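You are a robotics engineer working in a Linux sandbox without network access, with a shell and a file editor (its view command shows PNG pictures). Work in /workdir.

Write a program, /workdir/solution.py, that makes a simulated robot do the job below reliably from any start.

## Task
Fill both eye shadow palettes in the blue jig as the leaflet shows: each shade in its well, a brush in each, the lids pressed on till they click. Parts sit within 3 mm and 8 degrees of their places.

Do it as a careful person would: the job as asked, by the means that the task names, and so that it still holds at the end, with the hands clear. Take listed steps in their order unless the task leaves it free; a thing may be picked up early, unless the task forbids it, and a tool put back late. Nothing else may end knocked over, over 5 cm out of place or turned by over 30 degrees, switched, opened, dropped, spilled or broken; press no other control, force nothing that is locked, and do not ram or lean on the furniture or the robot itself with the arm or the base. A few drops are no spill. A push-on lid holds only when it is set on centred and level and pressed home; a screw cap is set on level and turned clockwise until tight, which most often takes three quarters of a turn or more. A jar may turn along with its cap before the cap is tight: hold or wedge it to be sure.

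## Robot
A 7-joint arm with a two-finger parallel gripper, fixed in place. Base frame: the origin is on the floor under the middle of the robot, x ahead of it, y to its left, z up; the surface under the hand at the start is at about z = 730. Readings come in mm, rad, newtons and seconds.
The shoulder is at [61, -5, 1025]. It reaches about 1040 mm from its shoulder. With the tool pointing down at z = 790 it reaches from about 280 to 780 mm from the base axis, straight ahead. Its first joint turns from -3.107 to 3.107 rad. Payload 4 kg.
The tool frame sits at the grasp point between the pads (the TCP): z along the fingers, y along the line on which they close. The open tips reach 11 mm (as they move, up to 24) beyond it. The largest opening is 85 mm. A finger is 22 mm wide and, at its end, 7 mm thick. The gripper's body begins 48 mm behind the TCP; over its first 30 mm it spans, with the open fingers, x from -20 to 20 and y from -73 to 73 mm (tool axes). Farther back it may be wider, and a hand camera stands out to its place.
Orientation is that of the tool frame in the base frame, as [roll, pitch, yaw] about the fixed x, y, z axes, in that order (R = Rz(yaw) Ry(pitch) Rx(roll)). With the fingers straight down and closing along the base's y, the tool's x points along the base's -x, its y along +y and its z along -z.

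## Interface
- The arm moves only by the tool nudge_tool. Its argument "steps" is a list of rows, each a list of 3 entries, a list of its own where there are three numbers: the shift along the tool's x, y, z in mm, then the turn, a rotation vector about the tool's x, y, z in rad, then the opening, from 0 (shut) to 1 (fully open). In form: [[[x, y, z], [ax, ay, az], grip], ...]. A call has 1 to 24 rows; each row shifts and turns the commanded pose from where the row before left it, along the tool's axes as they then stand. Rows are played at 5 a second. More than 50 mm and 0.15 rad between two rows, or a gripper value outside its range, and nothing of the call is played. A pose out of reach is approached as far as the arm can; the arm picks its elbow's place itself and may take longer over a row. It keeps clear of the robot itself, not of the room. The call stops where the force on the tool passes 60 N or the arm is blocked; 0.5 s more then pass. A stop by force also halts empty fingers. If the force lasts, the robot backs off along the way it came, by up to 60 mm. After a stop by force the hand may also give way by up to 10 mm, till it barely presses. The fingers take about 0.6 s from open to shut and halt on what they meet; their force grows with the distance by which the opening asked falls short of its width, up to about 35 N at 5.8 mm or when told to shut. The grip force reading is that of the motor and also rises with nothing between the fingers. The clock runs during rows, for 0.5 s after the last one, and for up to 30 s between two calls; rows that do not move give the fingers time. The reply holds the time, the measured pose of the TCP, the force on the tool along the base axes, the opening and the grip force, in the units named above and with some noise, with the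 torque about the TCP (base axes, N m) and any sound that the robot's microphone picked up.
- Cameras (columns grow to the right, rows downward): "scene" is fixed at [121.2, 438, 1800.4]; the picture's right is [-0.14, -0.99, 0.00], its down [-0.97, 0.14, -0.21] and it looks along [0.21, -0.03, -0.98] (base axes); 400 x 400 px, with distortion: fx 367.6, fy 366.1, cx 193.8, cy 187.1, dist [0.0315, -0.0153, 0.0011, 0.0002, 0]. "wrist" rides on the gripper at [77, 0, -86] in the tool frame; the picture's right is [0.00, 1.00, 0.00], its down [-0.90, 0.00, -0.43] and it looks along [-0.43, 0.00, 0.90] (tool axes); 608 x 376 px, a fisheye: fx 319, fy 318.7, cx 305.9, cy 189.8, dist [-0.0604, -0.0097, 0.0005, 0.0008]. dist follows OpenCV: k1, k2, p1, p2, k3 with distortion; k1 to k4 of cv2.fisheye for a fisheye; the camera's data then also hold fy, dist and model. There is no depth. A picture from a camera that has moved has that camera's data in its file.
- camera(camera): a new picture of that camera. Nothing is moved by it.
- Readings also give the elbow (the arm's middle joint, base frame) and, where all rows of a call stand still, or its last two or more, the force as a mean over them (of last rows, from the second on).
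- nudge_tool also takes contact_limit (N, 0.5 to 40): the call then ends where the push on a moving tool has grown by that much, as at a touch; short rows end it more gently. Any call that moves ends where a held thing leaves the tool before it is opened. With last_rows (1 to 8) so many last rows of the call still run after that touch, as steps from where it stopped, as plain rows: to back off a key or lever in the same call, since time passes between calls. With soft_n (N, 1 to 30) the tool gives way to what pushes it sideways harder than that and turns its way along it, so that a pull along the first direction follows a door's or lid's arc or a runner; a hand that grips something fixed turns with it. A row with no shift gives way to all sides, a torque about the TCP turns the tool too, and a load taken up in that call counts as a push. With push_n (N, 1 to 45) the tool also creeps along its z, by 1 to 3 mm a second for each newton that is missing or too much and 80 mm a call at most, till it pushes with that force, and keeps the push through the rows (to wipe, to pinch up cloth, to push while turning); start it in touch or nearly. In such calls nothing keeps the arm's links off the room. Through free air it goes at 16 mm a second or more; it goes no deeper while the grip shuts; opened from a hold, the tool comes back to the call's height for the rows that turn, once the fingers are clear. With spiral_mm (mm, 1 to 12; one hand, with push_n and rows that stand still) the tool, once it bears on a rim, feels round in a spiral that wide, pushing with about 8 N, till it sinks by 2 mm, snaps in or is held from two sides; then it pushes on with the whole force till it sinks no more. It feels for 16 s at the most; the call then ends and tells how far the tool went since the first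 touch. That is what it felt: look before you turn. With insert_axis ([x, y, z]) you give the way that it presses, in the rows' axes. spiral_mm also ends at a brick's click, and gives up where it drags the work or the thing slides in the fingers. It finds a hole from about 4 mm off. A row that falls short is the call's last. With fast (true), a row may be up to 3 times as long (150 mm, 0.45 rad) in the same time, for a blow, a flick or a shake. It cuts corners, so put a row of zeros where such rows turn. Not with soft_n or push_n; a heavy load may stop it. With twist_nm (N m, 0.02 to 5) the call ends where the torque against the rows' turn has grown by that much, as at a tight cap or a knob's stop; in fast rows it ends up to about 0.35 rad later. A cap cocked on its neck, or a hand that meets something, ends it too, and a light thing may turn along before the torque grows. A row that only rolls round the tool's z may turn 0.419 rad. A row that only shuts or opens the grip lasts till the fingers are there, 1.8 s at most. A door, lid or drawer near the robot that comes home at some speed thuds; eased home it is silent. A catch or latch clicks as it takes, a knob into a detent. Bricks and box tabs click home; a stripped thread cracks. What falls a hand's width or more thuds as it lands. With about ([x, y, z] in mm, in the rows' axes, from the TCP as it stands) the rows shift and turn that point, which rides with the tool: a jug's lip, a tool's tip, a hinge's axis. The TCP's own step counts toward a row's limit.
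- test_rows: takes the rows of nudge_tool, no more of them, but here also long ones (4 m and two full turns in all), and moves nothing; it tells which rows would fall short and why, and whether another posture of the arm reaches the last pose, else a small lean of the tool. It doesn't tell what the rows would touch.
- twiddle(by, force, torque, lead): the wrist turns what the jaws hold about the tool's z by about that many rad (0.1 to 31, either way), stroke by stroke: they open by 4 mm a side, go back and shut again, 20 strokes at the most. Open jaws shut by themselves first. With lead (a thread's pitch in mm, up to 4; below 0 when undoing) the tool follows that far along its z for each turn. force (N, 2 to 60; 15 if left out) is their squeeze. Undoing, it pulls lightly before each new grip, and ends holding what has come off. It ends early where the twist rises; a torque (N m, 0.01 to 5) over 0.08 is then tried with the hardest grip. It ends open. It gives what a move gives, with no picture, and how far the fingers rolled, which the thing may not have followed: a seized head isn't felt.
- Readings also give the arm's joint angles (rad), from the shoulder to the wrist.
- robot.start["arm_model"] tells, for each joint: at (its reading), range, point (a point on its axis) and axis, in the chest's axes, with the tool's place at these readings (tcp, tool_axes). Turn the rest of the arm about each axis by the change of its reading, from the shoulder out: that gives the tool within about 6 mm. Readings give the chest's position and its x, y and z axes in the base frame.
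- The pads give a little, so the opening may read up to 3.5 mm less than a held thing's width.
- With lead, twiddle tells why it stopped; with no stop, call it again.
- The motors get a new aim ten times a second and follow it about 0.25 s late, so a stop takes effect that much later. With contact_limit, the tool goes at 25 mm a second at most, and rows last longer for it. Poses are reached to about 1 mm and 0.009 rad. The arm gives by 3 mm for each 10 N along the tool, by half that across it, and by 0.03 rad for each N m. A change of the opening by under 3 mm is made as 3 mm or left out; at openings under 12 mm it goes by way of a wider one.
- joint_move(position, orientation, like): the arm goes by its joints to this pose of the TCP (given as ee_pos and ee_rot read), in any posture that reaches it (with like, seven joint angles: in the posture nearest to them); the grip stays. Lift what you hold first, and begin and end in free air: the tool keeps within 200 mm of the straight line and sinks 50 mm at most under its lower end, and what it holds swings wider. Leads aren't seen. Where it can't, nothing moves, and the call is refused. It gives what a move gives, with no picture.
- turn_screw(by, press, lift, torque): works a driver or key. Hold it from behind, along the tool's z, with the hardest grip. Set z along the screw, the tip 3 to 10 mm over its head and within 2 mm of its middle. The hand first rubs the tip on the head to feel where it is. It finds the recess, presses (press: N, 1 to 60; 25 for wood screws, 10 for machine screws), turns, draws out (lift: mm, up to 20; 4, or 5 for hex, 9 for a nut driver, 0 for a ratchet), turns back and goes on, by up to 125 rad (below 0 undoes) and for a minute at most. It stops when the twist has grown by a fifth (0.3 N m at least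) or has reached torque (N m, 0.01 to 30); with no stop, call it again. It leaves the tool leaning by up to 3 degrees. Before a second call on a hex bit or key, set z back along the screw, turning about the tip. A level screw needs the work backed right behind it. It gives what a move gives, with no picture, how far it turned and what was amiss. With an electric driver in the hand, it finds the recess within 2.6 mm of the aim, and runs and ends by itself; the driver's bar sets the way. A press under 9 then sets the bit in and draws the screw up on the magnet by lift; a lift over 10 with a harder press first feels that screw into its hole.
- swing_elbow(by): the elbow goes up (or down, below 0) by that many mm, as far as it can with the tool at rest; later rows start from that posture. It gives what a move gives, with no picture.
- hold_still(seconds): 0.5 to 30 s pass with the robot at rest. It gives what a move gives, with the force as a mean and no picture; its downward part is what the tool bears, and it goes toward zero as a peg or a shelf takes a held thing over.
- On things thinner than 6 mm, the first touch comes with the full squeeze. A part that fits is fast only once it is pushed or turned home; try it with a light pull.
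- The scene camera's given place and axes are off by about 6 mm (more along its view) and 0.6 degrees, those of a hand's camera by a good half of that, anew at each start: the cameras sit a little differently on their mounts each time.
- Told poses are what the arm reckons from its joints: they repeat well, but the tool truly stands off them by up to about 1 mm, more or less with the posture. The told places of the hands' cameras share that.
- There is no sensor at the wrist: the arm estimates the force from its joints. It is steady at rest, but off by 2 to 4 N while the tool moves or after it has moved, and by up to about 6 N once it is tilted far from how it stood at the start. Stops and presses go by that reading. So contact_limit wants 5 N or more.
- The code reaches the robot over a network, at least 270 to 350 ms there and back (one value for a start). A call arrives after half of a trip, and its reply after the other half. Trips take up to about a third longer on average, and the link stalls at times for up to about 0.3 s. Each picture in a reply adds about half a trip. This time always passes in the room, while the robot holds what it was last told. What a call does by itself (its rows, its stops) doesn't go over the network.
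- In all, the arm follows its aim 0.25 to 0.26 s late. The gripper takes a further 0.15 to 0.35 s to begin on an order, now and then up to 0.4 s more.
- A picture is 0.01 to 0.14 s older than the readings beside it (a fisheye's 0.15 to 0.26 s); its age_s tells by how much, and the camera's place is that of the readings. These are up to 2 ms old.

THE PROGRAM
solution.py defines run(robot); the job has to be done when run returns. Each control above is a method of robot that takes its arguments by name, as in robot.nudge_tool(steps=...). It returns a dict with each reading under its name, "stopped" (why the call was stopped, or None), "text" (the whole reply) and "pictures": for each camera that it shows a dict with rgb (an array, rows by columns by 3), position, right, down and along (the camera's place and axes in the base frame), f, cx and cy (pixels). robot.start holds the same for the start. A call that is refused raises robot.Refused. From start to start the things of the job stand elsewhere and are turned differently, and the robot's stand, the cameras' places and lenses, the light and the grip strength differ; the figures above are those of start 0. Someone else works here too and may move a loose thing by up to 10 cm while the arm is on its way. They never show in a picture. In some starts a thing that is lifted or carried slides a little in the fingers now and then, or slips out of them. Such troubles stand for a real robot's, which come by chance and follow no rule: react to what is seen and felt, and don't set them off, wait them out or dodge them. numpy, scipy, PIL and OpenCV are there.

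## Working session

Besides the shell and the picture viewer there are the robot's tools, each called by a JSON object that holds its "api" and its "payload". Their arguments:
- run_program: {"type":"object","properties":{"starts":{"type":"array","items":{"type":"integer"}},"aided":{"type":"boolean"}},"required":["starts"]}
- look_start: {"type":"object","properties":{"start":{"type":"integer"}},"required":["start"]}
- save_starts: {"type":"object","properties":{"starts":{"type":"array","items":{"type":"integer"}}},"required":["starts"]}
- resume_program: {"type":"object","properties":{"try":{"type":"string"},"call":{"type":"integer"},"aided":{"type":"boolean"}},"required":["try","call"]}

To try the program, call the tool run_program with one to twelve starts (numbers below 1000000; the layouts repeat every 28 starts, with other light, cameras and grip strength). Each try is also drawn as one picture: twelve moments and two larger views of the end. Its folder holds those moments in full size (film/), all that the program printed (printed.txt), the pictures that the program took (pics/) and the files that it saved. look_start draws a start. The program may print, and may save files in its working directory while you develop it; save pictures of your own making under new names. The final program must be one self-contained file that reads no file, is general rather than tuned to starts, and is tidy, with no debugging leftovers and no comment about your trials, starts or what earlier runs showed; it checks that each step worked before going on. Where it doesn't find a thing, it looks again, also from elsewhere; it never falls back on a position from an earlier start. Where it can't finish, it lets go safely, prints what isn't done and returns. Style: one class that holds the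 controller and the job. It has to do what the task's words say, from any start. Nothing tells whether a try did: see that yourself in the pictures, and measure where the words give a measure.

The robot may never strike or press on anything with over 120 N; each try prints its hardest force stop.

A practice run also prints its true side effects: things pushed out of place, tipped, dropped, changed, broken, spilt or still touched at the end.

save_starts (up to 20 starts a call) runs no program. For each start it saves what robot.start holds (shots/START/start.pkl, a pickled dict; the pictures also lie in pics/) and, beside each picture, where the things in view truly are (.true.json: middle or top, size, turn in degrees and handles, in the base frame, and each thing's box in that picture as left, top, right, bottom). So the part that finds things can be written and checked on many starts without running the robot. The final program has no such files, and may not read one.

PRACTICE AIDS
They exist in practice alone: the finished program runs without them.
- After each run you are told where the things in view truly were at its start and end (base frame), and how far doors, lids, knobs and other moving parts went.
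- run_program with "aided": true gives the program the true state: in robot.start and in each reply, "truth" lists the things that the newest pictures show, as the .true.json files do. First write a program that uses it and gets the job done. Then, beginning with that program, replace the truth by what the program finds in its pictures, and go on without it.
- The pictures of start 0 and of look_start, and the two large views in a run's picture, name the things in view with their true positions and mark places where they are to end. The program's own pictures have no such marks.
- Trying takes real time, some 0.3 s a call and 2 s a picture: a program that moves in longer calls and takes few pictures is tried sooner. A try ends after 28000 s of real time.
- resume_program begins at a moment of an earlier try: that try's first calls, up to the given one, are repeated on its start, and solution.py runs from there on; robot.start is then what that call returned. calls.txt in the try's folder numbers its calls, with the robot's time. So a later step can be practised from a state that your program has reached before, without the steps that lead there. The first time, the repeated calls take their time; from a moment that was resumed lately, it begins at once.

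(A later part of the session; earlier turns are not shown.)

```bash
cd /workdir && ls runs | tail -20; ls runs/030_start21 | head -30; cat lid.sh; cat exp12.py
```

```text
025_start122
025_start131
026_start1003
026_start20
026_start2015
026_start21
026_start22
026_start23
026_start24
026_start25
026_start26
026_start27
027_start24
027_start3
027_start7
028_start10
028_start21
028_start52
029_start21
030_start21
calls.txt
film
film.png
log.pkl
pics
printed.txt
solution.py
trace.txt
./st.py -a $@ | sed -E -e 's/ [ml][0-9]+\([^)]*\)//g' -e 's/!FAIL test drop//' -e 's/\[[0-9]+,[0-9]+,7[0-9]+,/[/g' -e 's/!look_for/L/g' -e 's/astray !jig//g' | cut -c1-170
class Drop(Dev):
    def carry(s,pose):
        p=s.held.part
        if s.left.get(p.name,0)>0 and np.linalg.norm(pose[:2]-s.goal_of(p)[:2])<1:
            s.left[p.name]-=1
            r=s.rng; g=s.to_local(s.jig,pose[:3])
            xy=[r.uniform(-90,30),g[1]+r.uniform(-30,35)] if r.random()<.7 else [r.normal(0,6),g[1]+r.normal(0,5)]
            at=np.r_[s.to_base(s.jig,xy+[0]),0,0,pose[5]+r.normal(0,.12)]
            way=s.unit(s.jig[5]+r.choice([0,0,-1.57]))
            at[:3]-=35*way
            super().carry(at)
            s.gap=s.opening+8
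            s.move(s.aim+90*way)
            s.say('NOTE DROP',np.round(xy).tolist()); p.tries=1
            raise RuntimeError('test drop')
        super().carry(pose)
    def look_for(s,p,c):
        r=super().look_for(p,c)
        if p.pose is not None: s.say('NOTE jig',s.to_local(s.jig,p.pose[:3]).round().astype(int).tolist(),'%.2f'%s.dbg[0].max() if p.kind=='lid' else '')
        return r
    def set_up(s): return True
def run(robot):
    name,k=('028_start52',129) if abs(robot.start['t']-1499.3)<30 else ('028_start21',138)
    d=pickle.load(open(f'/workdir/runs/{name}/log.pkl','rb'))
    st=dict(pickle.load(open('/workdir/shots/0/start.pkl','rb'))); st.update(robot.start)
    class R:
        start=st
        def __getattr__(s,k): return getattr(robot,k)
    s=Drop(R()); s.rng=np.random.default_rng(SEED)
    for a,v in d['state'].items():
        if a!='parts': setattr(s,a,v)
    s.heading=s.unwind(s.hand_angles(s.axes,0)[0],s.tcp); s.adopt_pose(True)
    for p in s.parts:
        p.pose=d['views'][k]['poses'][p.name]; p.done=p.kind!='lid'
    del d
    s.left={p.name:5 for p in s.parts if p.kind=='lid'}
    import builtins; pr=builtins.print
    globals()['print']=lambda *a,**k: pr(*a,**k) if k or not str(a[0]).startswith('The ') else None
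    try: s.run()
    finally: s.dump()
SEED=1
```

```bash
cd /workdir && cat src/10_geometry.py src/20_arm.py src/30_camera.py src/40_jig.py
```

```text
    # ------------------------------------------------------------------ geometry

    @staticmethod
    def unit(angle):
        return np.array([np.cos(angle), np.sin(angle), 0.0 * angle])

    @staticmethod
    def wrap(angle, period=2 * np.pi):
        return (angle + period / 2) % period - period / 2

    @staticmethod
    def turn_of(pose):
        return Rotation.from_euler("xyz", pose[3:6]).as_matrix()

    def to_base(self, pose, points):
        return np.asarray(points, float) @ self.turn_of(pose).T + pose[:3]

    def to_local(self, pose, points):
        return (np.asarray(points, float) - pose[:3]) @ self.turn_of(pose)

    @staticmethod
    def hand_axes(heading, lean, bank=0.0):
        """The tool's axes. With lean above 0 the fingers point forward; with bank above 0 the left one is higher."""
        angles = np.stack(np.broadcast_arrays(heading, -lean, bank), -1)
        return Rotation.from_euler("ZYX", angles).as_matrix() * [-1, 1, -1]

    def hand_angles(self, axes, near=0.0):
        """The heading, lean and bank of the tool's axes."""
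        heading, dip, bank = Rotation.from_matrix(axes * [-1, 1, -1]).as_euler("ZYX")
        return near + self.wrap(heading - near), -dip, bank

    @staticmethod
    def tip_length(gap):
        """How far the finger tips reach beyond the TCP; they swing on links 57 mm long."""
        return np.sqrt(57.15 ** 2 - (gap / 2 - 5.3) ** 2) - 33.2

    def bearing(self, point):
        return np.arctan2(point[..., 1] - self.shoulder[1], point[..., 0] - self.shoulder[0])

    def unwind(self, heading, point):
        """The value of a heading that lies within the last joint's range at this point."""
        middle = self.bearing(point) - np.pi
        return middle + self.wrap(heading - middle)

    def stretch(self, point, heading, lean):
        """The distance from the shoulder to the wrist for this pose of the hand."""
        return np.linalg.norm(point - WRIST_BACK * self.hand_axes(heading, lean)[..., 2] - self.shoulder, axis=-1)

    def within_reach(self, point, heading, lean=0.0):
        """The point, drawn toward the robot as far as the arm needs."""
        point = np.array(point, float)
        while self.stretch(point, heading, lean) > ARM_SPAN and np.hypot(*point[:2]) > 300:
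            point -= 5 * self.unit(self.bearing(point))
        return point

    # ------------------------------------------------------------------ the arm

    def note(self, reply):
        self.reply = reply
        self.tcp = np.array(reply["ee_pos"], float)
        self.axes = Rotation.from_euler("xyz", reply["ee_rot"]).as_matrix()
        self.opening = reply["opening"]
        self.clicked |= any("heard" in line and ("snap" in line or "click" in line)
                            for line in reply.get("text", "").splitlines())

    def move(self, point, heading=None, lean=None, step=45.0, rest=0, **limits):
        """Go straight to a pose, with the gap and bank last set. Returns why the arm stopped short, or None."""
        heading = self.heading if heading is None else heading
        lean = self.lean if lean is None else lean
        start = np.r_[self.aim, self.heading, self.lean, self.hand_angles(self.aim_axes)[2]]
        way = np.r_[point, heading, lean, self.bank] - start
        count = int(np.ceil(max(1, np.linalg.norm(way[:3]) / step, np.linalg.norm(way[3:]) / 0.13)))
        askew = Rotation.from_matrix(self.aim_axes.T @ self.hand_axes(*start[3:])).magnitude() > 0.015
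        poses = [start + way * min(i / count, 1) for i in range(0 if askew else 1, count + rest + 1)]
        for first in range(0, len(poses), 24):
            rows = []
            for pose in poses[first:first + 24]:
                axes = self.hand_axes(*pose[3:])
                turn = Rotation.from_matrix(self.aim_axes.T @ axes).as_rotvec()
                rows.append([((pose[:3] - self.aim) @ self.aim_axes).tolist(), turn.tolist(), self.gap / FULL_GAP])
                self.aim, self.aim_axes, (self.heading, self.lean) = pose[:3], axes, pose[3:5]
            try:
                self.note(self.robot.nudge_tool(steps=rows, **limits))
            except self.robot.Refused as refusal:
                self.come_to_rest()
                self.adopt_pose(turned=True)
                return f"refused: {refusal}"
            if self.reply["stopped"] or np.linalg.norm(self.tcp - self.aim) > 8:
                self.adopt_pose(turned=bool(np.abs(way[3:]).max() > 0.02))
                return self.reply["stopped"] or "the arm fell short"
        return None

    def adopt_pose(self, turned):
        """After a stop the next rows begin where the tool stands."""
        self.aim = self.tcp.copy()
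        if turned:
            self.aim_axes = self.axes.copy()
            self.heading, self.lean, _ = self.hand_angles(self.axes, self.heading)

    def go(self, point, heading=None, lean=None, rest=0):
        """A move through free air, which has to arrive."""
        why = self.move(point, heading, lean, rest=rest)
        if why:
            raise RuntimeError(f"a move was stopped ({why})")

    def take_posture(self, bearing):
        """Bring the arm by its joints into its plain posture: elbow up, hand high and pointing down."""
        point = self.shoulder + 450 * self.unit(bearing)
        heading = bearing - 0.6
        turn = Rotation.from_matrix(self.hand_axes(heading, 0.0)).as_euler("xyz")
        try:
            self.robot.joint_move(position=point.tolist(), orientation=turn.tolist(),
                                  like=[float(bearing), 0.3, 0.0, 1.55, 0.0, 1.28, np.pi - 0.6])
        except self.robot.Refused:
            heading = self.bearing(self.tcp) + self.reply["joint angles"][6] - np.pi
        self.heading = heading
        self.come_to_rest()
        self.adopt_pose(turned=True)

    def come_to_rest(self):
        self.note(self.robot.hold_still(seconds=0.5))

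    def trim(self, gain):
        """Shift the pose that the arm is taken to aim at toward the one it reads, so the next move makes up for it."""
        self.aim = self.aim + gain * (self.tcp - self.aim)
        turn = Rotation.from_matrix(self.aim_axes.T @ self.axes).as_rotvec()
        self.aim_axes = self.aim_axes @ Rotation.from_rotvec(gain * turn).as_matrix()

    def settle(self, point, heading, lean):
        """Go to a pose; make up for what the arm misses by till it reads the pose closely."""
        for _ in range(3):
            self.go(point, heading, lean, rest=3)
            turn = Rotation.from_matrix(self.aim_axes.T @ self.axes).magnitude()
            if np.linalg.norm((point - self.tcp)[:2]) < 0.35 and turn < 0.004:
                return
            self.trim(0.8)

    def rise_to(self, height):
        """Go straight up till the TCP is at least this far above the table."""
        if self.aim[2] < self.table + height - 1:
            self.go(np.r_[self.aim[:2], self.table + height])

    def lean_about(self, pivot, lean):
        """Lean the hand over, turning it about a point."""
        offset = (pivot - self.aim) @ self.aim_axes
        for angle in np.linspace(self.lean, lean, 5)[1:]:
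            self.go(pivot - self.hand_axes(self.heading, angle) @ offset, lean=angle)

    def set_gap(self, gap):
        self.gap = float(np.clip(gap, 0, FULL_GAP))
        self.move(self.aim)

    def feel_down(self, point, limit=6.0, step=0.8):
        """Sink slowly toward a point till something is felt; tells whether it was."""
        return self.move(point, step=step, contact_limit=limit) is not None


    # ------------------------------------------------------------------ pictures

    def look(self):
        """A picture of the wrist camera, placed by the tool's pose."""
        self.come_to_rest()
        view = self.view_of(self.robot.camera(camera="wrist")["pictures"]["wrist"])
        view.tcp, view.tool, view.opening = self.tcp, self.axes, self.opening
        self.place_camera(view, self.mount)
        self.mask_hand(view)
        return view

    @staticmethod
    def view_of(picture):
        rgb = np.asarray(picture["rgb"], np.float32)
        axes = np.array([picture["right"], picture["down"], picture["along"]], float)
        return SimpleNamespace(
            rgb=rgb, seen=np.ones(rgb.shape[:2], np.uint8), origin=np.array(picture["position"], float),
            axes=axes, told_axes=axes, fisheye=picture.get("model") == "fisheye",
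            focal=np.array([picture["f"], picture.get("fy", picture["f"])]),
            centre=np.array([picture["cx"], picture["cy"]]), dist=np.r_[picture.get("dist", []), np.zeros(5)])

    @staticmethod
    def place_camera(view, mount):
        """Apply the camera's shift (tool axes) and turn (its own axes) on its mount."""
        view.origin = view.tcp + view.tool @ (CAMERA_AT + mount[:3])
        view.axes = Rotation.from_rotvec(mount[3:]).as_matrix() @ view.told_axes

    def mask_hand(self, view):
        """Mark the gripper and the dark corners of the picture as not seen."""
        half, tip = view.opening / 2, self.tip_length(view.opening)
        pad = 11.5, [(half, tip), (half + 7, tip), (half + 16, tip - 32), (half, tip - 38)]
        links = 20, [(half, tip - 40), (half + 32, tip - 46), (72, -64), (half / 2, -64)]
        body = 24, [(0, -50), (45, -50), (45, -64), (0, -64)]
        for side in (-1, 1):
            for width, shape in (pad, links, body):
                corners = np.array([(x, side * y, z) for x in (-width, width) for y, z in shape])
                pixels = self.project(view, view.tcp + corners @ view.tool.T)
                cv2.fillConvexPoly(view.seen, cv2.convexHull(pixels.round().astype(np.int32)), 0)
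        rows, columns = np.indices(view.seen.shape)
        view.seen[np.hypot(columns - view.centre[0], rows - view.centre[1]) > 0.96 * view.focal[0]] = 0
        view.seen = cv2.erode(view.seen, np.ones((3, 3), np.uint8), borderValue=0)

    @staticmethod
    def project(view, points):
        x, y, z = np.moveaxis((points - view.origin) @ view.axes.T, -1, 0)
        k = view.dist
        if view.fisheye:
            off = np.hypot(x, y) + 1e-9
            angle = np.minimum(np.arctan2(off, z), 1.5)
            scale = angle * np.polyval([k[3], k[2], k[1], k[0], 1], angle ** 2) / off
            flat = x * scale, y * scale
        else:
            x, y = np.clip([x / z, y / z], -1.2, 1.2)
            r2 = x * x + y * y
            scale = np.polyval([k[4], k[1], k[0], 1], r2)
            flat = (x * scale + 2 * k[2] * x * y + k[3] * (r2 + 2 * x * x),
                    y * scale + 2 * k[3] * x * y + k[2] * (r2 + 2 * y * y))
        return np.stack(flat, -1) * view.focal + view.centre

    @staticmethod
    def sample(view, pixels):
        """The colours at a grid of pixels, and which of them are seen."""
        pixels = pixels.astype(np.float32)
        return (cv2.remap(view.rgb, pixels, None, cv2.INTER_CUBIC),
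                cv2.remap(view.seen, pixels, None, cv2.INTER_NEAREST) > 0)

    def grid(self, pose, half, cell):
        """Points on a level sheet round a pose: columns run along its x, rows along its y."""
        x, y = np.meshgrid(*[np.arange(-(h // cell), h // cell + 1) * cell for h in half])
        return self.to_base(pose, np.stack([x, y, 0 * x], -1))

    def from_above(self, view, points):
        return self.sample(view, self.project(view, points))

    def best_places(self, inside, outside, points, half, rim=0.0, count=1):
        """Where a shape matches two maps best, over all turns: a list of (score, pose).

        The shape is a box, its rim alone, or a disc if its halves are equal. It is to cover the map inside and
        to be surrounded by the map outside; a full match scores 1.
        """
        along = points[0, 1] - points[0, 0]
        cell, base_yaw = np.linalg.norm(along), np.arctan2(along[1], along[0])
        disc = half[0] == half[1]
        span = np.arange(-((np.hypot(*half) + 14) // cell), (np.hypot(*half) + 14) // cell + 1) * cell
        x, y = np.meshgrid(span, span)
        best, turns = np.full(inside.shape, -np.inf, np.float32), np.zeros(inside.shape)
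        for turn in np.linspace(0, np.pi, 1 if disc else 72, endpoint=False):
            out = np.hypot(x, y) - half[0] if disc else np.maximum(
                np.abs(x * np.cos(turn) + y * np.sin(turn)) - half[0],
                np.abs(y * np.cos(turn) - x * np.sin(turn)) - half[1])
            zones = (np.abs(out) < rim, np.abs(np.abs(out) - rim - 7) < 3) if rim else (out < 0, np.abs(out - 7) < 4)
            score = -1 + sum(cv2.filter2D(chart.astype(np.float32), -1, zone / zone.sum(),
                                          borderType=cv2.BORDER_CONSTANT)
                             for chart, zone in zip((inside, outside), zones))
            turns[score > best] = turn
            best = np.maximum(best, score)
        found = []
        for _ in range(count):
            at = np.unravel_index(best.argmax(), best.shape)
            pose = np.r_[points[at], 0, 0, base_yaw + turns[at]]
            found.append((float(best[at]), pose))
            best[(np.abs(self.to_local(pose, points)[..., :2]) < np.add(half, 8)).all(-1)] = -np.inf
        return found

    @staticmethod
    def split(tone):
        """A tone's brightness, and how far it is from grey."""
        light = tone.mean(-1)
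        return light, np.linalg.norm(tone - light[..., None], axis=-1)

    def tones(self, view, points):
        """The log of a view's colours at a grid, as multiples of the bare table's nearby; and what is seen."""
        rgb, seen = self.from_above(view, points)
        tone = np.log(np.maximum(rgb, 0) + 4)
        light, hue = self.split(tone)
        pale = seen & (hue < 0.14) & (light > 4.0)
        if pale.sum() < 50:
            return tone, np.zeros_like(seen)
        tone -= np.median(tone[pale], 0)
        cell = np.linalg.norm(points[0, 1] - points[0, 0])
        for blur, tolerance in ((60, 0.3), (25, 0.15)):
            light, hue = self.split(tone)
            bare = (seen & (np.abs(light) < tolerance) & (hue < 0.06))[..., None].astype(np.float32)
            sums = cv2.GaussianBlur(np.dstack([tone * bare, bare]), (0, 0), blur / cell)
            tone -= sums[..., :3] / (sums[..., 3:] + 0.03)
        return tone, seen

    def chart(self, views, centre, half, cell):
        """The views, merged into one map of tones from above; odd marks what none of them takes for table."""
        points = self.grid(np.r_[centre[:2], centre[2] + 8, 0, 0, self.jig[5]], half, cell)
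        tones, seen = (np.array(part) for part in zip(*[self.tones(view, points) for view in views]))
        weights = seen * np.array([(1e5 / np.sum((points - view.origin) ** 2, -1)) ** 3 for view in views])
        tone = (tones * weights[..., None]).sum(0) / (weights.sum(0)[..., None] + 1e-9)
        marks = ndimage.gaussian_filter(np.minimum(np.abs(tones).max(-1), 0.25) * seen, (0, 4 / cell, 4 / cell))
        odd = ((marks > 0.07) & seen).sum(0) > 0.75 * seen.sum(0)
        return SimpleNamespace(points=points, tone=tone, seen=seen.any(0), odd=odd)

    def likeness(self, tone, colour, light_spread=0.2, hue_spread=0.13, shadow=0.0):
        """How much tones look like a colour, which may lie in a shadow that deep; from 0 to 1."""
        light, hue = self.split(tone - np.log(colour))
        light = light - np.clip(light, -shadow, 0)
        return np.exp(-0.5 * ((light / light_spread) ** 2 + (hue / hue_spread) ** 2))

    # ------------------------------------------------------------------ fitting outlines

    @staticmethod
    def circle(x, y, z, radius, count):
        """Edge points and their directions; the inside is on the left, seen from above."""
        angles = np.linspace(0, 2 * np.pi, count, endpoint=False)
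        out = np.stack([np.cos(angles), np.sin(angles), 0 * angles], -1)
        return np.array([x, y, z]) + radius * out, np.cross(UP, out)

    def box_outline(self, half, profile, eye, margin, spacing=3.0):
        """The silhouette of a box's four walls from the eye. profile lists corners as (outward, height)."""
        profile = np.asarray(profile, float)
        points, directions = [], []
        for side in range(4):
            out, along = self.unit(side * np.pi / 2), self.unit((side + 1) * np.pi / 2)
            reach, length = half[side % 2] + profile[:, 0], half[1 - side % 2] - margin
            slant = (reach - eye @ out) / (eye[2] - profile[:, 1])
            pick = slant.argmax()
            steps = np.linspace(-length, length, int(2 * length / spacing) + 1)[:, None]
            points.append(reach[pick] * out + profile[pick, 1] * UP + steps * along)
            directions.append(np.ones_like(steps) * along)
        return np.vstack(points), np.vstack(directions)

    def find_edges(self, view, pose, outline, reach):
        """Search across an outline for the steepest fall of its tint; with no tint, for the first change of colour.

        Returns the model points that are in view, the edge's pixels and normals, and which are clear.
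        """
        parts = outline(self.to_local(pose, view.origin))
        points, directions = (np.vstack([part[i] for part in parts]) for i in (0, 1))
        tints = np.vstack([np.tile(part[2], (len(part[0]), 1)) for part in parts])
        pixels = self.project(view, self.to_base(pose, points))
        along = self.project(view, self.to_base(pose, points + 0.1 * directions)) - pixels
        along /= np.linalg.norm(along, axis=1, keepdims=True)
        normals = np.stack([-along[:, 1], along[:, 0]], -1)
        offsets = np.arange(-reach - 1, reach + 1.01, 0.25)
        lines = pixels[:, None] + offsets[:, None] * normals[:, None]
        colours, seen = zip(*[self.sample(view, lines + shift * along[:, None]) for shift in (-1, 0, 1)])
        colours = np.mean(colours, 0)
        if tints.any():
            level = np.einsum("ntc,nc->nt", colours, tints)
        else:
            change = np.linalg.norm(colours - colours[:, :4].mean(1, keepdims=True), axis=-1)
            level = -60 * np.tanh(np.maximum.accumulate(change, 1) / 60)
        fall = -4 * ndimage.gaussian_filter1d(level, 2.0, axis=1, order=1, mode="nearest")
        rank = fall * np.exp(-0.5 * (offsets / reach) ** 2) * seen[1]
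        peak = rank[:, 2:-2].argmax(1) + 2
        index = np.arange(len(peak))
        for _ in range(3):
            peak = np.clip(peak + np.sign(fall[index, peak + 1] - fall[index, peak - 1]).astype(int)
                           * (np.maximum(fall[index, peak + 1], fall[index, peak - 1]) > fall[index, peak]),
                           1, len(offsets) - 2)
        before, top, after = (fall[index, peak + i] for i in (-1, 0, 1))
        fine = 0.125 * np.clip((before - after) / np.minimum(before - 2 * top + after, -1e-6), -1, 1)
        clear = (top > 4) & (top >= np.maximum(before, after)) & seen[1][index, peak]
        visible = seen[1][:, np.abs(offsets) <= 2].all(1)
        edges = pixels + (offsets[peak] + fine)[:, None] * normals
        return points[visible], edges[visible], normals[visible], clear[visible]

    def fit(self, views, outline, pose, slack, reaches, mount_slack=None):
        """Move a pose till its outline lies on the edges in the views.

        slack tells how far each entry may be off, reaches how far (px) each round searches. With mount_slack
        the camera's mount is fitted too, and always by how much blur swells the outline. Returns the pose, the
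        share of the outline's points in view that were matched, and how many are in view.
        """
        prior = np.r_[pose, self.mount, 0.0]
        spread = np.r_[slack, np.zeros(6) if mount_slack is None else mount_slack, 0.4]
        free = np.flatnonzero(spread)
        state = prior.copy()

        def misses(trial):
            if mount_slack is not None:
                for view in views:
                    self.place_camera(view, trial[6:12])
            return trial[12] + np.concatenate([
                ((self.project(view, self.to_base(trial, points)) - edges) * normals).sum(1)
                for view, (points, edges, normals, _) in zip(views, found)])

        for reach in reaches:
            found = [self.find_edges(view, state, outline, reach) for view in views]
            clear = np.concatenate([part[3] for part in found])
            if clear.sum() < 12:
                return np.array(pose, float), 0.0, 0
            miss = misses(state)
            slopes = np.stack([(misses(state + 1e-3 * spread * np.eye(13)[i]) - miss) / 1e-3 for i in free], 1)
            for scale in (reach, reach / 2, reach / 4, reach / 6, reach / 6):
                weights = clear / (1 + (miss / max(scale, 0.6)) ** 2) ** 2
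                drift = (state - prior)[free] / spread[free]
                step = np.linalg.solve(slopes.T @ (weights[:, None] * slopes) + np.eye(len(free)),
                                       -slopes.T @ (weights * miss) - drift)
                state[free] += step * spread[free]
                state[12] = np.clip(state[12], -1.2, 1.2)
                miss = misses(state)
            matched = clear & (np.abs(miss) < 1.0)
        self.mount = state[6:12]
        return state[:6], float(matched.mean()), len(matched)

    # ------------------------------------------------------------------ the jig

    def jig_outline(self, eye):
        plate = self.box_outline(JIG_HALF, [(0, 0), (0, JIG_THICK)], eye, margin=10, spacing=8) + (BLUE,)
        screws = [self.circle(x * SCREW_AT[0], y * SCREW_AT[1], JIG_THICK + 0.2, SCREW_RADIUS, 16) + (-BLUE,)
                  for x in (-1, 1) for y in (-1, 1)]
        return [plate] + screws

    def spot_jig(self, view):
        """The best guess at the jig in one picture, and how well it matches."""
        points = self.grid(np.r_[view.origin[:2], self.table + JIG_THICK, 0, 0, 0], (800, 800), 5)
        rgb, seen = self.from_above(view, points)
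        blue = seen & (rgb @ BLUE > 0.2 * (rgb[..., 0] + rgb[..., 2] + 20))
        score, pose = self.best_places(blue, ~blue, points, JIG_HALF)[0]
        pose[2] = self.table
        return score, pose

    def face_jig(self, view, pose):
        """Turn the jig's pose so that its white label is in front."""
        strip = np.stack(np.meshgrid(np.linspace(-25, 25, 11), np.linspace(-85, -73, 7), JIG_THICK), -1)[:, :, 0]
        poses = [pose, pose + HALF_TURN]
        blues = [np.mean(self.from_above(view, self.to_base(option, strip))[0] @ BLUE) for option in poses]
        return poses[int(np.argmin(blues))]

    def find_jig(self):
        """Take a hint from the fixed camera, then look for the jig with the wrist camera."""
        score, hint = self.spot_jig(self.view_of(self.robot.start["pictures"]["scene"]))
        first = self.bearing(hint if score > 0.2 else self.tcp)
        self.take_posture(first)
        for bearing in first + np.array([0, 0.5, -0.5, 1.0, -1.0]):
            point = self.shoulder + 470 * self.unit(bearing)
            point[2] = self.table + 250
            self.go(point, bearing - 0.4)
            view = self.look()
            score, pose = self.spot_jig(view)
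            if score > 0.65:
                pose, share, _ = self.fit([view], self.jig_outline, pose, [10, 10, 5, 0, 0, 0.1], (10, 5, 3))
                if share > 0.5:
                    pose[2] = self.table
                    self.jig = self.face_jig(view, pose)
                    return
        raise RuntimeError("the blue jig was not found")

    def look_from(self, x, y, height, turn):
        """A picture with the camera over a point of the jig's frame, turned from looking along its x."""
        spot = self.to_base(self.jig, [x, y, height])
        heading = self.unwind(self.jig[5] + turn, spot)
        self.travel(self.within_reach(spot + CAMERA_AT[0] * self.unit(heading), heading), heading, 0.0)
        return self.look()

    def calibrate(self):
        """Feel the jig's height; fit its place and the camera's mount to views from several sides."""
        views = [self.look_from(-110, 0, 170, 0), self.look_from(-105, 0, 100, 0)]
        self.go(self.to_base(self.jig, [0, 0, JIG_THICK + 12 + self.tip_length(self.opening)]))
        if not self.feel_down(self.aim - 24 * UP):
            raise RuntimeError("the jig was not felt under the fingers")
        self.come_to_rest()
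        self.table = self.tcp[2] - self.tip_length(self.opening) - JIG_THICK
        self.jig[2] = self.table
        self.go(self.aim + 60 * UP)
        views += [self.look_from(-60, 60, 150, -np.pi / 4), self.look_from(0, 85, 130, -np.pi / 2),
                  self.look_from(105, 0, 100, np.pi), self.look_from(110, 0, 170, np.pi)]
        self.jig, share, _ = self.fit(views, self.jig_outline, self.jig, [10, 10, 0, 0, 0, 0.1], (14, 8, 4, 2, 2),
                                      mount_slack=[5, 5, 8, 0.008, 0.008, 0.008])
        if share < 0.6:
            raise RuntimeError("the wrist camera could not be calibrated on the jig")
        return views
```

```bash
cd /workdir && cat src/50_parts.py
```

```text
    # ------------------------------------------------------------------ finding the parts

    def list_parts(self):
        """The parts in the order of the work. Each one's place is given in the frame of the jig or its case.

        bite is how far above its underside the finger tips take a part. astray marks one that doesn't lie flat on
        the table and capsized a pan that lies on its face. last is where a part was lost, and shunned lists the
        headings at which a finger met something.
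        """
        def part(name, kind, half, height, bite, place, case=None, colour=None):
            return SimpleNamespace(name=name, kind=kind, half=half, height=height, bite=bite, place=place,
                                   case=case, colour=colour, pose=None, astray=False, capsized=False, last=None,
                                   shunned=[], tries=0, done=False)

        cases, pans, brushes, lids = [], [], [], []
        for colour, (nest, shades) in LEAFLET.items():
            case = part(f"{colour} case", "case", CASE_HALF, DECK, 1.4, (0, nest, JIG_THICK), colour=colour)
            cases.append(case)
            pans += [part(f"{shade} pan", "pan", (PAN_RADIUS, PAN_RADIUS), PAN_HEIGHT, 3.8,
                          ((well - 2.5) * WELL_PITCH, WELL_Y, WELL_FLOOR), case, shade)
                     for well, shade in enumerate(shades)]
            brushes.append(part(f"brush of the {colour} case", "brush", BRUSH_HALF, 2 * BRUSH_HALF[1], 0.2,
                                (0, SLOT_Y, SLOT_FLOOR), case))
            lids.append(part(f"lid of the {colour} case", "lid", CASE_HALF, LID_HEIGHT, 3.0, (0, 0, LEDGE), case))
        return cases + pans + brushes + lids

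    def candidates(self, part, chart, anywhere):
        """The places in a chart that look most like a part: a list of (score, pose)."""
        light, hue = self.split(chart.tone)
        half, rim, count = part.half, 0.0, 3
        if part.capsized:
            inside, half = np.clip(light / 0.5 + 0.6, 0, 1) * (hue < 0.15), (10.0, 10.0)
        elif part.kind == "pan":
            inside = self.likeness(chart.tone, SHADES[part.colour], 0.15, shadow=0.4 if anywhere else 0.15)
            inside *= np.clip(np.abs(chart.tone).max(-1) / 0.15, 0, 1) ** 2
            half, count = (10.0, 10.0), 3 if anywhere else 6
        elif part.kind == "case":
            inside = np.clip(light / 0.25 if part.colour == "white" else -light / 0.6, 0, 1) * (hue < 0.15)
        elif part.kind == "brush":
            inside, half = self.likeness(chart.tone, HANDLE_COLOUR, 0.3, 0.1), (HANDLE_END, 3.0)
        else:
            inside, rim = np.clip(ndimage.white_tophat(chart.tone @ GOLD, 8) / 0.15 - 0.3, 0, 1), 3.0
        outside = (1 - inside) * (0.6 + 0.4 * self.likeness(chart.tone, (1, 1, 1), 0.2, 0.1))
        inside, outside = np.where(chart.seen, inside, 0.3), np.where(chart.seen, outside, 0.5)
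        found = self.best_places(inside, outside, chart.points, half, rim, count)
        if part.kind == "pan" and anywhere:
            # On something of its own colour a pan shows only by its rim.
            found += self.best_places(1 - inside, inside, chart.points, (PAN_RADIUS - 0.5,) * 2, 0.8, 2)
        if part.kind == "case":
            found += [(score, pose + HALF_TURN) for score, pose in found]
        return found

    def brush_outline(self, eye):
        """The two sides of the handle and both ends of both ferrules."""
        radius = BRUSH_HALF[1]
        facing = np.arctan2(eye[1], eye[2] - radius)
        edges = []
        for sign in (-1, 1):
            x = np.linspace(4 - HANDLE_END, HANDLE_END - 4, 26)
            angle = np.full_like(x, facing + sign * 1.55)
            edges.append((np.c_[x, radius * np.sin(angle), radius * (1 + np.cos(angle))],
                          np.tile([-sign, 0.0, 0.0], (len(x), 1)), SALMON))
            angle = facing + np.linspace(-0.6, 0.6, 5)
            for x, tint in ((HANDLE_END, -GOLD), (FERRULE_END, GOLD)):
                edges.append((np.c_[np.full(5, sign * x), radius * np.sin(angle), radius * (1 + np.cos(angle))],
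                              sign * np.c_[np.zeros(5), np.cos(angle), -np.sin(angle)], tint))
        return edges

    def outline_of(self, part):
        """A function that gives a part's edges as seen from an eye, each with the tint that falls across it."""
        def pan(_):
            if part.capsized:
                return [self.circle(0, 0, PAN_HEIGHT, PAN_RADIUS, 72) + (np.zeros(3),)]
            shade = np.array(SHADES[part.colour])
            hue = shade - shade.mean()
            tint = 1.4 * hue / np.linalg.norm(hue)
            tint = {"black": -LIGHT, "brown": (tint - LIGHT) / 2, "grey": np.zeros(3)}.get(part.colour, tint)
            return [self.circle(0, 0, PAN_HEIGHT, POWDER_RADIUS, 72) + (tint,)]

        def case(eye):
            tint = (LIGHT if part.colour == "white" else -LIGHT) - BLUE
            walls = self.box_outline(CASE_HALF, [(0, 0), (0, LEDGE), (-DECK_INSET, DECK)], eye, 5)
            points, directions = self.box_outline(SLOT_HALF, [(0, DECK)], eye, 2, spacing=6)
            wells = [self.circle(x * WELL_PITCH, WELL_Y, DECK, WELL_RADIUS, 20) for x in np.arange(-2.5, 3)]
            return [walls + (tint,), (points + [0, SLOT_Y, 0], directions, -LIGHT)] + [
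                well + (-LIGHT,) for well in wells]

        def lid(eye):
            return [self.box_outline(CASE_HALF, [(0, 0), (0, SKIRT_HEIGHT)], eye, 5) + (GOLD,)]

        return {"pan": pan, "case": case, "lid": lid, "brush": self.brush_outline}[part.kind]

    def sunk(self, pose, half):
        """Whether an underside of this size would reach well into the table or into a case."""
        rim = self.to_base(pose, self.circle(0, 0, 0, 1, 12)[0] * [*half, 0])
        cases = [part.pose for part in self.parts if part.kind == "case" and part.pose is not None]
        return rim[:, 2].min() < self.table - 4 or any(
            ((np.abs(local[:, :2]) < CASE_HALF).all(1) & (local[:, 2] < WELL_FLOOR - 2)).any()
            for local in (self.to_local(case, rim) for case in cases))

    def fit_part(self, part, views, pose, slack, reaches=(10, 5, 3, 2), play=7.5):
        """Fit a part from several guesses round a pose; a long one may be off along its length by the play.

        Returns the best pose and the share of its outline that matched.
        """
        starts = [pose]
        if part.kind != "pan":
            starts += [pose + np.r_[side * x * self.unit(pose[5]), 0, 0, 0]
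                       for x in np.arange(7.5, play + 1, 7.5) for side in (-1, 1)]
            if slack[2] > 1:
                starts += [start - np.r_[5 * UP, 0, 0, 0] for start in starts]
        elif slack[3] > 0.2:
            starts += [pose + np.r_[3 * UP, 0.6 * self.unit(way)] for way in np.arange(6) * np.pi / 3]
        best, best_share, evidence = pose, 0.0, 0.0
        for start in starts:
            fitted, share, count = self.fit(views, self.outline_of(part), start, slack, reaches)
            if (share - LEAST_SHARE - 0.02) * count > evidence:
                best, best_share, evidence = fitted, share, (share - LEAST_SHARE) * count
            if best_share > 0.92 and (part.kind == "pan" or play < END_SEARCH):
                break
        return best, best_share

    def face_tones(self, views, pose):
        """The tone of the middle of a pan's face, in each of the views that show it."""
        middle = self.to_base(pose, PAN_HEIGHT * UP)
        points = self.grid(np.r_[middle, 0, 0, 0], (150, 150), 3)
        disc = np.linalg.norm(points - middle, axis=-1) < 7
        found = [self.tones(view, points) for view in views]
        return np.array([np.median(tone[disc & seen], 0) for tone, seen in found if (disc & seen).any()])

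    def can_be(self, pan, views, pose):
        """Whether a match can be this pan: it has the right shade and isn't sunk into the table or a case."""
        tones = self.face_tones(views, pose)
        if not len(tones) or self.sunk(pose, pan.half):
            return False
        # A bare underside has no hue; from some side it is brighter than grey powder, from some darker than cream.
        light, hue = self.split(tones)
        bare = np.median(hue) < 0.06 and light.max() > 0
        if pan.capsized:
            return bare and np.hypot(*pose[3:5]) < 0.75
        likes = {name: self.likeness(np.median(tones, 0), colour, shadow=0.4) for name, colour in SHADES.items()}
        capsized = pan.last is not None and bare and light.min() < 0.3
        return likes[pan.colour] == max(*likes.values(), 0.2) and not capsized

    def spot(self, part, chart, views, level, near=None, anywhere=False):
        """The best match for a part in a chart, apart from the known parts of its kind: (merit, pose or None).

        The part lies flat at the level; with anywhere, only near that level and maybe askew. near is a pose
        where it is expected.
        """
        pan = part.kind == "pan"
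        slack = np.array([5, 5, 0, 0, 0, 0 if pan else 0.06], float)
        if anywhere:
            slack[2:5] = 5, 0 if part.kind == "brush" else 0.3, 0.3 if pan else 0.1
        others = [other.pose[:3] for other in self.parts
                  if other is not part and other.kind == part.kind and other.pose is not None]
        guesses = self.candidates(part, chart, anywhere) + ([] if near is None else [(0.5, near.copy())])
        least_share = 0.72 if pan and anywhere else 0.6 if pan and near is not None else LEAST_SHARE
        apart = 7 if pan and not part.capsized else 20
        best, best_merit, best_views = None, 0.0, []
        for score, guess in guesses:
            guess[2] = level
            showing = [view for view in views if self.from_above(view, self.grid(guess, part.half, 9))[1].mean() > 0.5]
            if score < (0.1 if anywhere else 0.25) or len(showing) <= anywhere or (
                    self.to_tall is not None and self.read_map(self.to_tall, guess[None, :3])[0] < 16):
                continue
            showing.sort(key=lambda view: np.linalg.norm(view.origin - guess[:3]))
            pose, share = self.fit_part(part, showing[:3], guess, slack)
            if (share < least_share or pan and not self.can_be(part, showing[:3], pose)
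                    or part.kind == "lid" and self.sunk(pose, np.subtract(part.half, 8))
                    or any(np.linalg.norm(pose[:3] - other) < apart for other in others)):
                continue
            merit = share + (0.2 * score if anywhere else score - 0.2 * (self.room(pose[:3], level, part) < 0))
            if near is not None and not anywhere:
                merit -= np.linalg.norm(pose[:2] - near[:2]) / 300
            if merit > best_merit:
                best, best_merit, best_views = pose, merit, showing[:3]
        if best is not None and not pan:
            best = self.fit_part(part, best_views, best, slack, play=END_SEARCH)[0]
        return best_merit, best

    def survey(self, views=(), shift=0.0):
        """Look all over the table for the parts whose place isn't known; map what is in the way. Returns the views."""
        self.rise_to(170)
        self.gap = FULL_GAP
        views = list(views) + [self.look_from(x + shift, y - abs(shift) / 2, 200, turn) for x, y, turn in (
            (-130, -70, np.pi), (-170, 70, np.pi), (0, 0, -np.pi / 2), (130, -90, 0), (200, 70, 0))]
        chart = self.chart(views, self.jig, (660, 400), 2)
        # The grey pan is easily taken for a shadow, so it is sought among what all else leaves over.
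        for part in sorted(self.parts, key=lambda part: part.colour == "grey"):
            if part.colour == "grey" and self.to_tall is None:
                self.map_table(chart)
            if part.pose is None:
                part.pose = self.spot(part, chart, views, self.table + BRUSH_REST * (part.kind == "brush"))[1]
                part.astray = False
        return views

    def look_round(self, centre):
        """Three pictures of a spot from different sides."""
        self.rise_to(110)
        self.gap = FULL_GAP
        x, y, turn = np.mgrid[-150:151:25, -150:151:25, -0.6:0.61:0.2].reshape(3, -1)
        points = np.c_[centre[0] + x, centre[1] + y, np.full_like(x, self.table + 110)]
        views = []
        for heading in sorted(self.bearing(centre) - np.pi + np.array([-2.0, 0.0, 2.0]),
                              reverse=bool(self.heading > self.bearing(centre) - np.pi)):
            poses = np.c_[points, heading + turn, 0 * x]
            best = poses[np.argmin(self.hazard(poses) + np.hypot(x, y) / 40 + 3 * np.abs(turn))]
            self.travel(best[:3], *best[3:])
            views.append(self.look())
        return views

    def spot_anywhere(self, part, views, centre):
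        """The best match for a part round a spot, whatever it may lie on, or None."""
        goal = self.goal_of(part)
        matches = []
        for level in self.table + np.array([0.0, 9.0, 18.0]):
            for view in views:
                chart = self.chart([view], np.r_[centre[:2], level], (140 + part.half[0],) * 2,
                                   1 if part.kind == "pan" else 2)
                matches.append(self.spot(part, chart, views, level, goal if abs(goal[2] - level) < 4.5 else None, True))
        return max(matches, key=lambda match: match[0])[1]

    def gold_ridges(self, view, skirt, lid):
        """A map of the thin gold lines in a view, from 0 to 1, without those of the other lid."""
        gold = cv2.GaussianBlur(np.log(np.maximum(view.rgb, 0) + 20) @ GOLD, (0, 0), 0.8).astype(np.float32)
        ridges = cv2.morphologyEx(gold, cv2.MORPH_TOPHAT, cv2.getStructuringElement(cv2.MORPH_ELLIPSE, (13, 13)))
        for other in self.parts:
            if other is not lid and other.kind == "lid" and other.pose is not None:
                pixels = self.project(view, self.to_base(other.pose, skirt))
                cv2.polylines(ridges, [pixels.round().astype(np.int32)], True, 0, 15)
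        return np.clip(ridges / 0.12 - 0.3, 0, 1) * view.seen

    def spot_lid(self, lid, views, centre):
        """The pose of a lid round a spot, or None. On other things a clear lid shows only by its gold skirt.

        The best of many random poses each climb toward a better match, in ever sharper maps.
        """
        skirt = self.box_outline(CASE_HALF, [(-0.6, SKIRT_HEIGHT / 2)], 100 * UP, 4, spacing=8)[0]
        ridges = [self.gold_ridges(view, skirt, lid) for view in views]

        def match(trials, blur):
            turns = Rotation.from_euler("xyz", trials[:, 3:]).as_matrix()
            points = trials[:, None, :3] + skirt @ turns.transpose(0, 2, 1)
            total = 0.0
            for view, ridge in zip(views, ridges):
                lines = np.where(view.seen, np.tanh(2 * blur * cv2.GaussianBlur(ridge, (0, 0), blur)), 0.25)
                total += cv2.remap(lines, self.project(view, points).astype(np.float32), None, cv2.INTER_LINEAR,
                                   borderValue=0.25).mean(1)
            return total / len(views)

        random = np.random.default_rng(0)
        middle, span = np.r_[centre[:2], self.table + 11, 0, 0, 0], np.array([140, 140, 13, 0.5, 0.15, 1.8])
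        poses = middle + span * random.uniform(-1, 1, (30000, 6))
        poses = poses[np.argsort(match(poses, 8))[-150:]]
        for blur in np.geomspace(8, 0.8, 20):
            steps = random.normal(0, 0.5 * blur, (40, *poses.shape)) * [1, 1, 0.7, 0.03, 0.005, 0.008]
            steps[:8, :, :2] += random.normal(0, 4 * blur, (8, len(poses), 1)) * self.unit(poses[:, 5]).T[:, :2]
            steps[-1] = 0
            trials = np.clip(poses + steps, middle - span, middle + span)
            scores = match(trials.reshape(-1, 6), blur).reshape(steps.shape[:2])
            poses = trials[scores.argmax(0), np.arange(len(poses))]
        self.dbg = scores.max(0), poses
        if scores.max() < 0.42:
            return None
        best = poses[scores.max(0).argmax()]
        return self.fit(views, self.outline_of(lid), best, [1, 1, 1, 0.05, 0.01, 0.01], (3, 2, 2))[0]

    def spot_standing(self, pan, views):
        """The pose of a pan that stands on its edge on the table, from the view that shows its face best, or None."""
        best, best_share = None, 0.75
        for view in views:
            chart = self.chart([view], np.r_[view.tcp[:2], self.table + PAN_RADIUS - PAN_HEIGHT], (220, 220), 2)
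            face = self.likeness(chart.tone, SHADES[pan.colour], 0.15, 0.25, shadow=0.7)
            face *= chart.seen & (np.abs(chart.tone).max(-1) > 0.2) & (self.free_room(chart.points, pan) > 0)
            for score, guess in self.best_places(face, 1 - face, chart.points, (4, 4), count=4):
                toward = np.arctan2(*(view.origin - guess[:3])[1::-1])
                for yaw in toward + np.linspace(-1.2, 1.2, 7) if score > 0.45 else ():
                    start = np.r_[guess[:3] - PAN_HEIGHT * self.unit(yaw), 0, np.pi / 2, yaw]
                    pose, share, _ = self.fit([view], self.outline_of(pan), start, [5, 5, 0, 0, 0, 0.3], (6, 4, 2, 2))
                    if (share > best_share and self.to_local(pose, view.origin)[2] > 40
                            and self.room(self.to_base(pose, PAN_HEIGHT / 2 * UP), self.table, pan) > 2):
                        best, best_share = pose, share
        return best

    def look_for(self, part, centre):
        """Look for a part round a spot; notes its pose, or None, and how it lies. Returns the views."""
        views = self.look_round(centre)
        part.capsized, part.astray = False, True
        part.pose = (self.spot_lid if part.kind == "lid" else self.spot_anywhere)(part, views, centre)
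        if part.kind == "pan" and part.pose is None:
            part.capsized = True
            part.pose = self.spot_anywhere(part, views, centre)
        if part.pose is not None:
            for level in self.flat_levels(part):
                if self.unevenness(part, level) < 2.5:
                    part.pose[2:5], part.astray = (level, 0, 0), part.capsized
        return views

    def flat_levels(self, part):
        """The levels at which a part can lie flat where it is: the table's, for a brush also the rest's or jig's."""
        heights = [0.0]
        if part.kind == "brush":
            on_jig = (np.abs(self.to_local(self.jig, part.pose[:3])[:2]) < JIG_HALF).all()
            heights.append(JIG_THICK if on_jig else BRUSH_REST)
        return [level for level in np.add(self.table, heights) if self.room(part.pose[:3], level + 0.5, part) > 0]

    def unevenness(self, part, level):
        """How far a part's underside is off a level, at the most."""
        return abs(part.pose[2] - level) + np.hypot(*(part.half * np.sin(part.pose[[4, 3]])))

    def search(self, part):
        """Find a part anew: round where it was lost, on the jig, then all over the table."""
        views = []
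        for centre in () if part.last is None else (part.last, self.jig):
            views += self.look_for(part, centre)
            if part.pose is not None and part.astray and np.linalg.norm(part.pose[:2] - centre[:2]) > 50:
                self.look_for(part, part.pose)
            if part.pose is not None:
                return
        lost_pan = part.kind == "pan" and part.last is not None
        part.capsized = lost_pan and part.tries % 2 == 1
        views += self.survey(shift=40 * (part.tries % 3 - 1))
        if lost_pan and part.pose is not None:
            views += self.look_for(part, part.pose)
        if lost_pan and part.pose is None:
            part.pose, part.astray, part.capsized = self.spot_standing(part, views), True, False
        if part.pose is None:
            raise RuntimeError("it was not found")

    def map_table(self, chart):
        """Note the brush rest, and map the distances to the table's edge and to the tall things on it."""
        brushes = [part.pose for part in self.parts if part.kind == "brush" and part.pose is not None]
        if brushes:
            self.rest = np.r_[np.mean(brushes, 0)[:2], self.table, brushes[0][3:]]
        patches = ndimage.label(ndimage.binary_opening(chart.seen & ~chart.odd, iterations=4))[0]
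        bare = patches == np.bincount(patches[patches > 0]).argmax()
        hull = cv2.convexHull(cv2.findNonZero(bare.view(np.uint8)))
        self.to_edge = 2 * ndimage.distance_transform_edt(cv2.fillConvexPoly(np.zeros(bare.shape, np.uint8), hull, 1))
        tall = chart.odd & (self.to_edge > 12) & (self.room(chart.points, self.table) > 14)
        blobs = ndimage.label(ndimage.binary_opening(tall, iterations=2))[0]
        self.to_tall = 2 * ndimage.distance_transform_edt((blobs == 0) | (np.bincount(blobs.ravel())[blobs] < 500))
```

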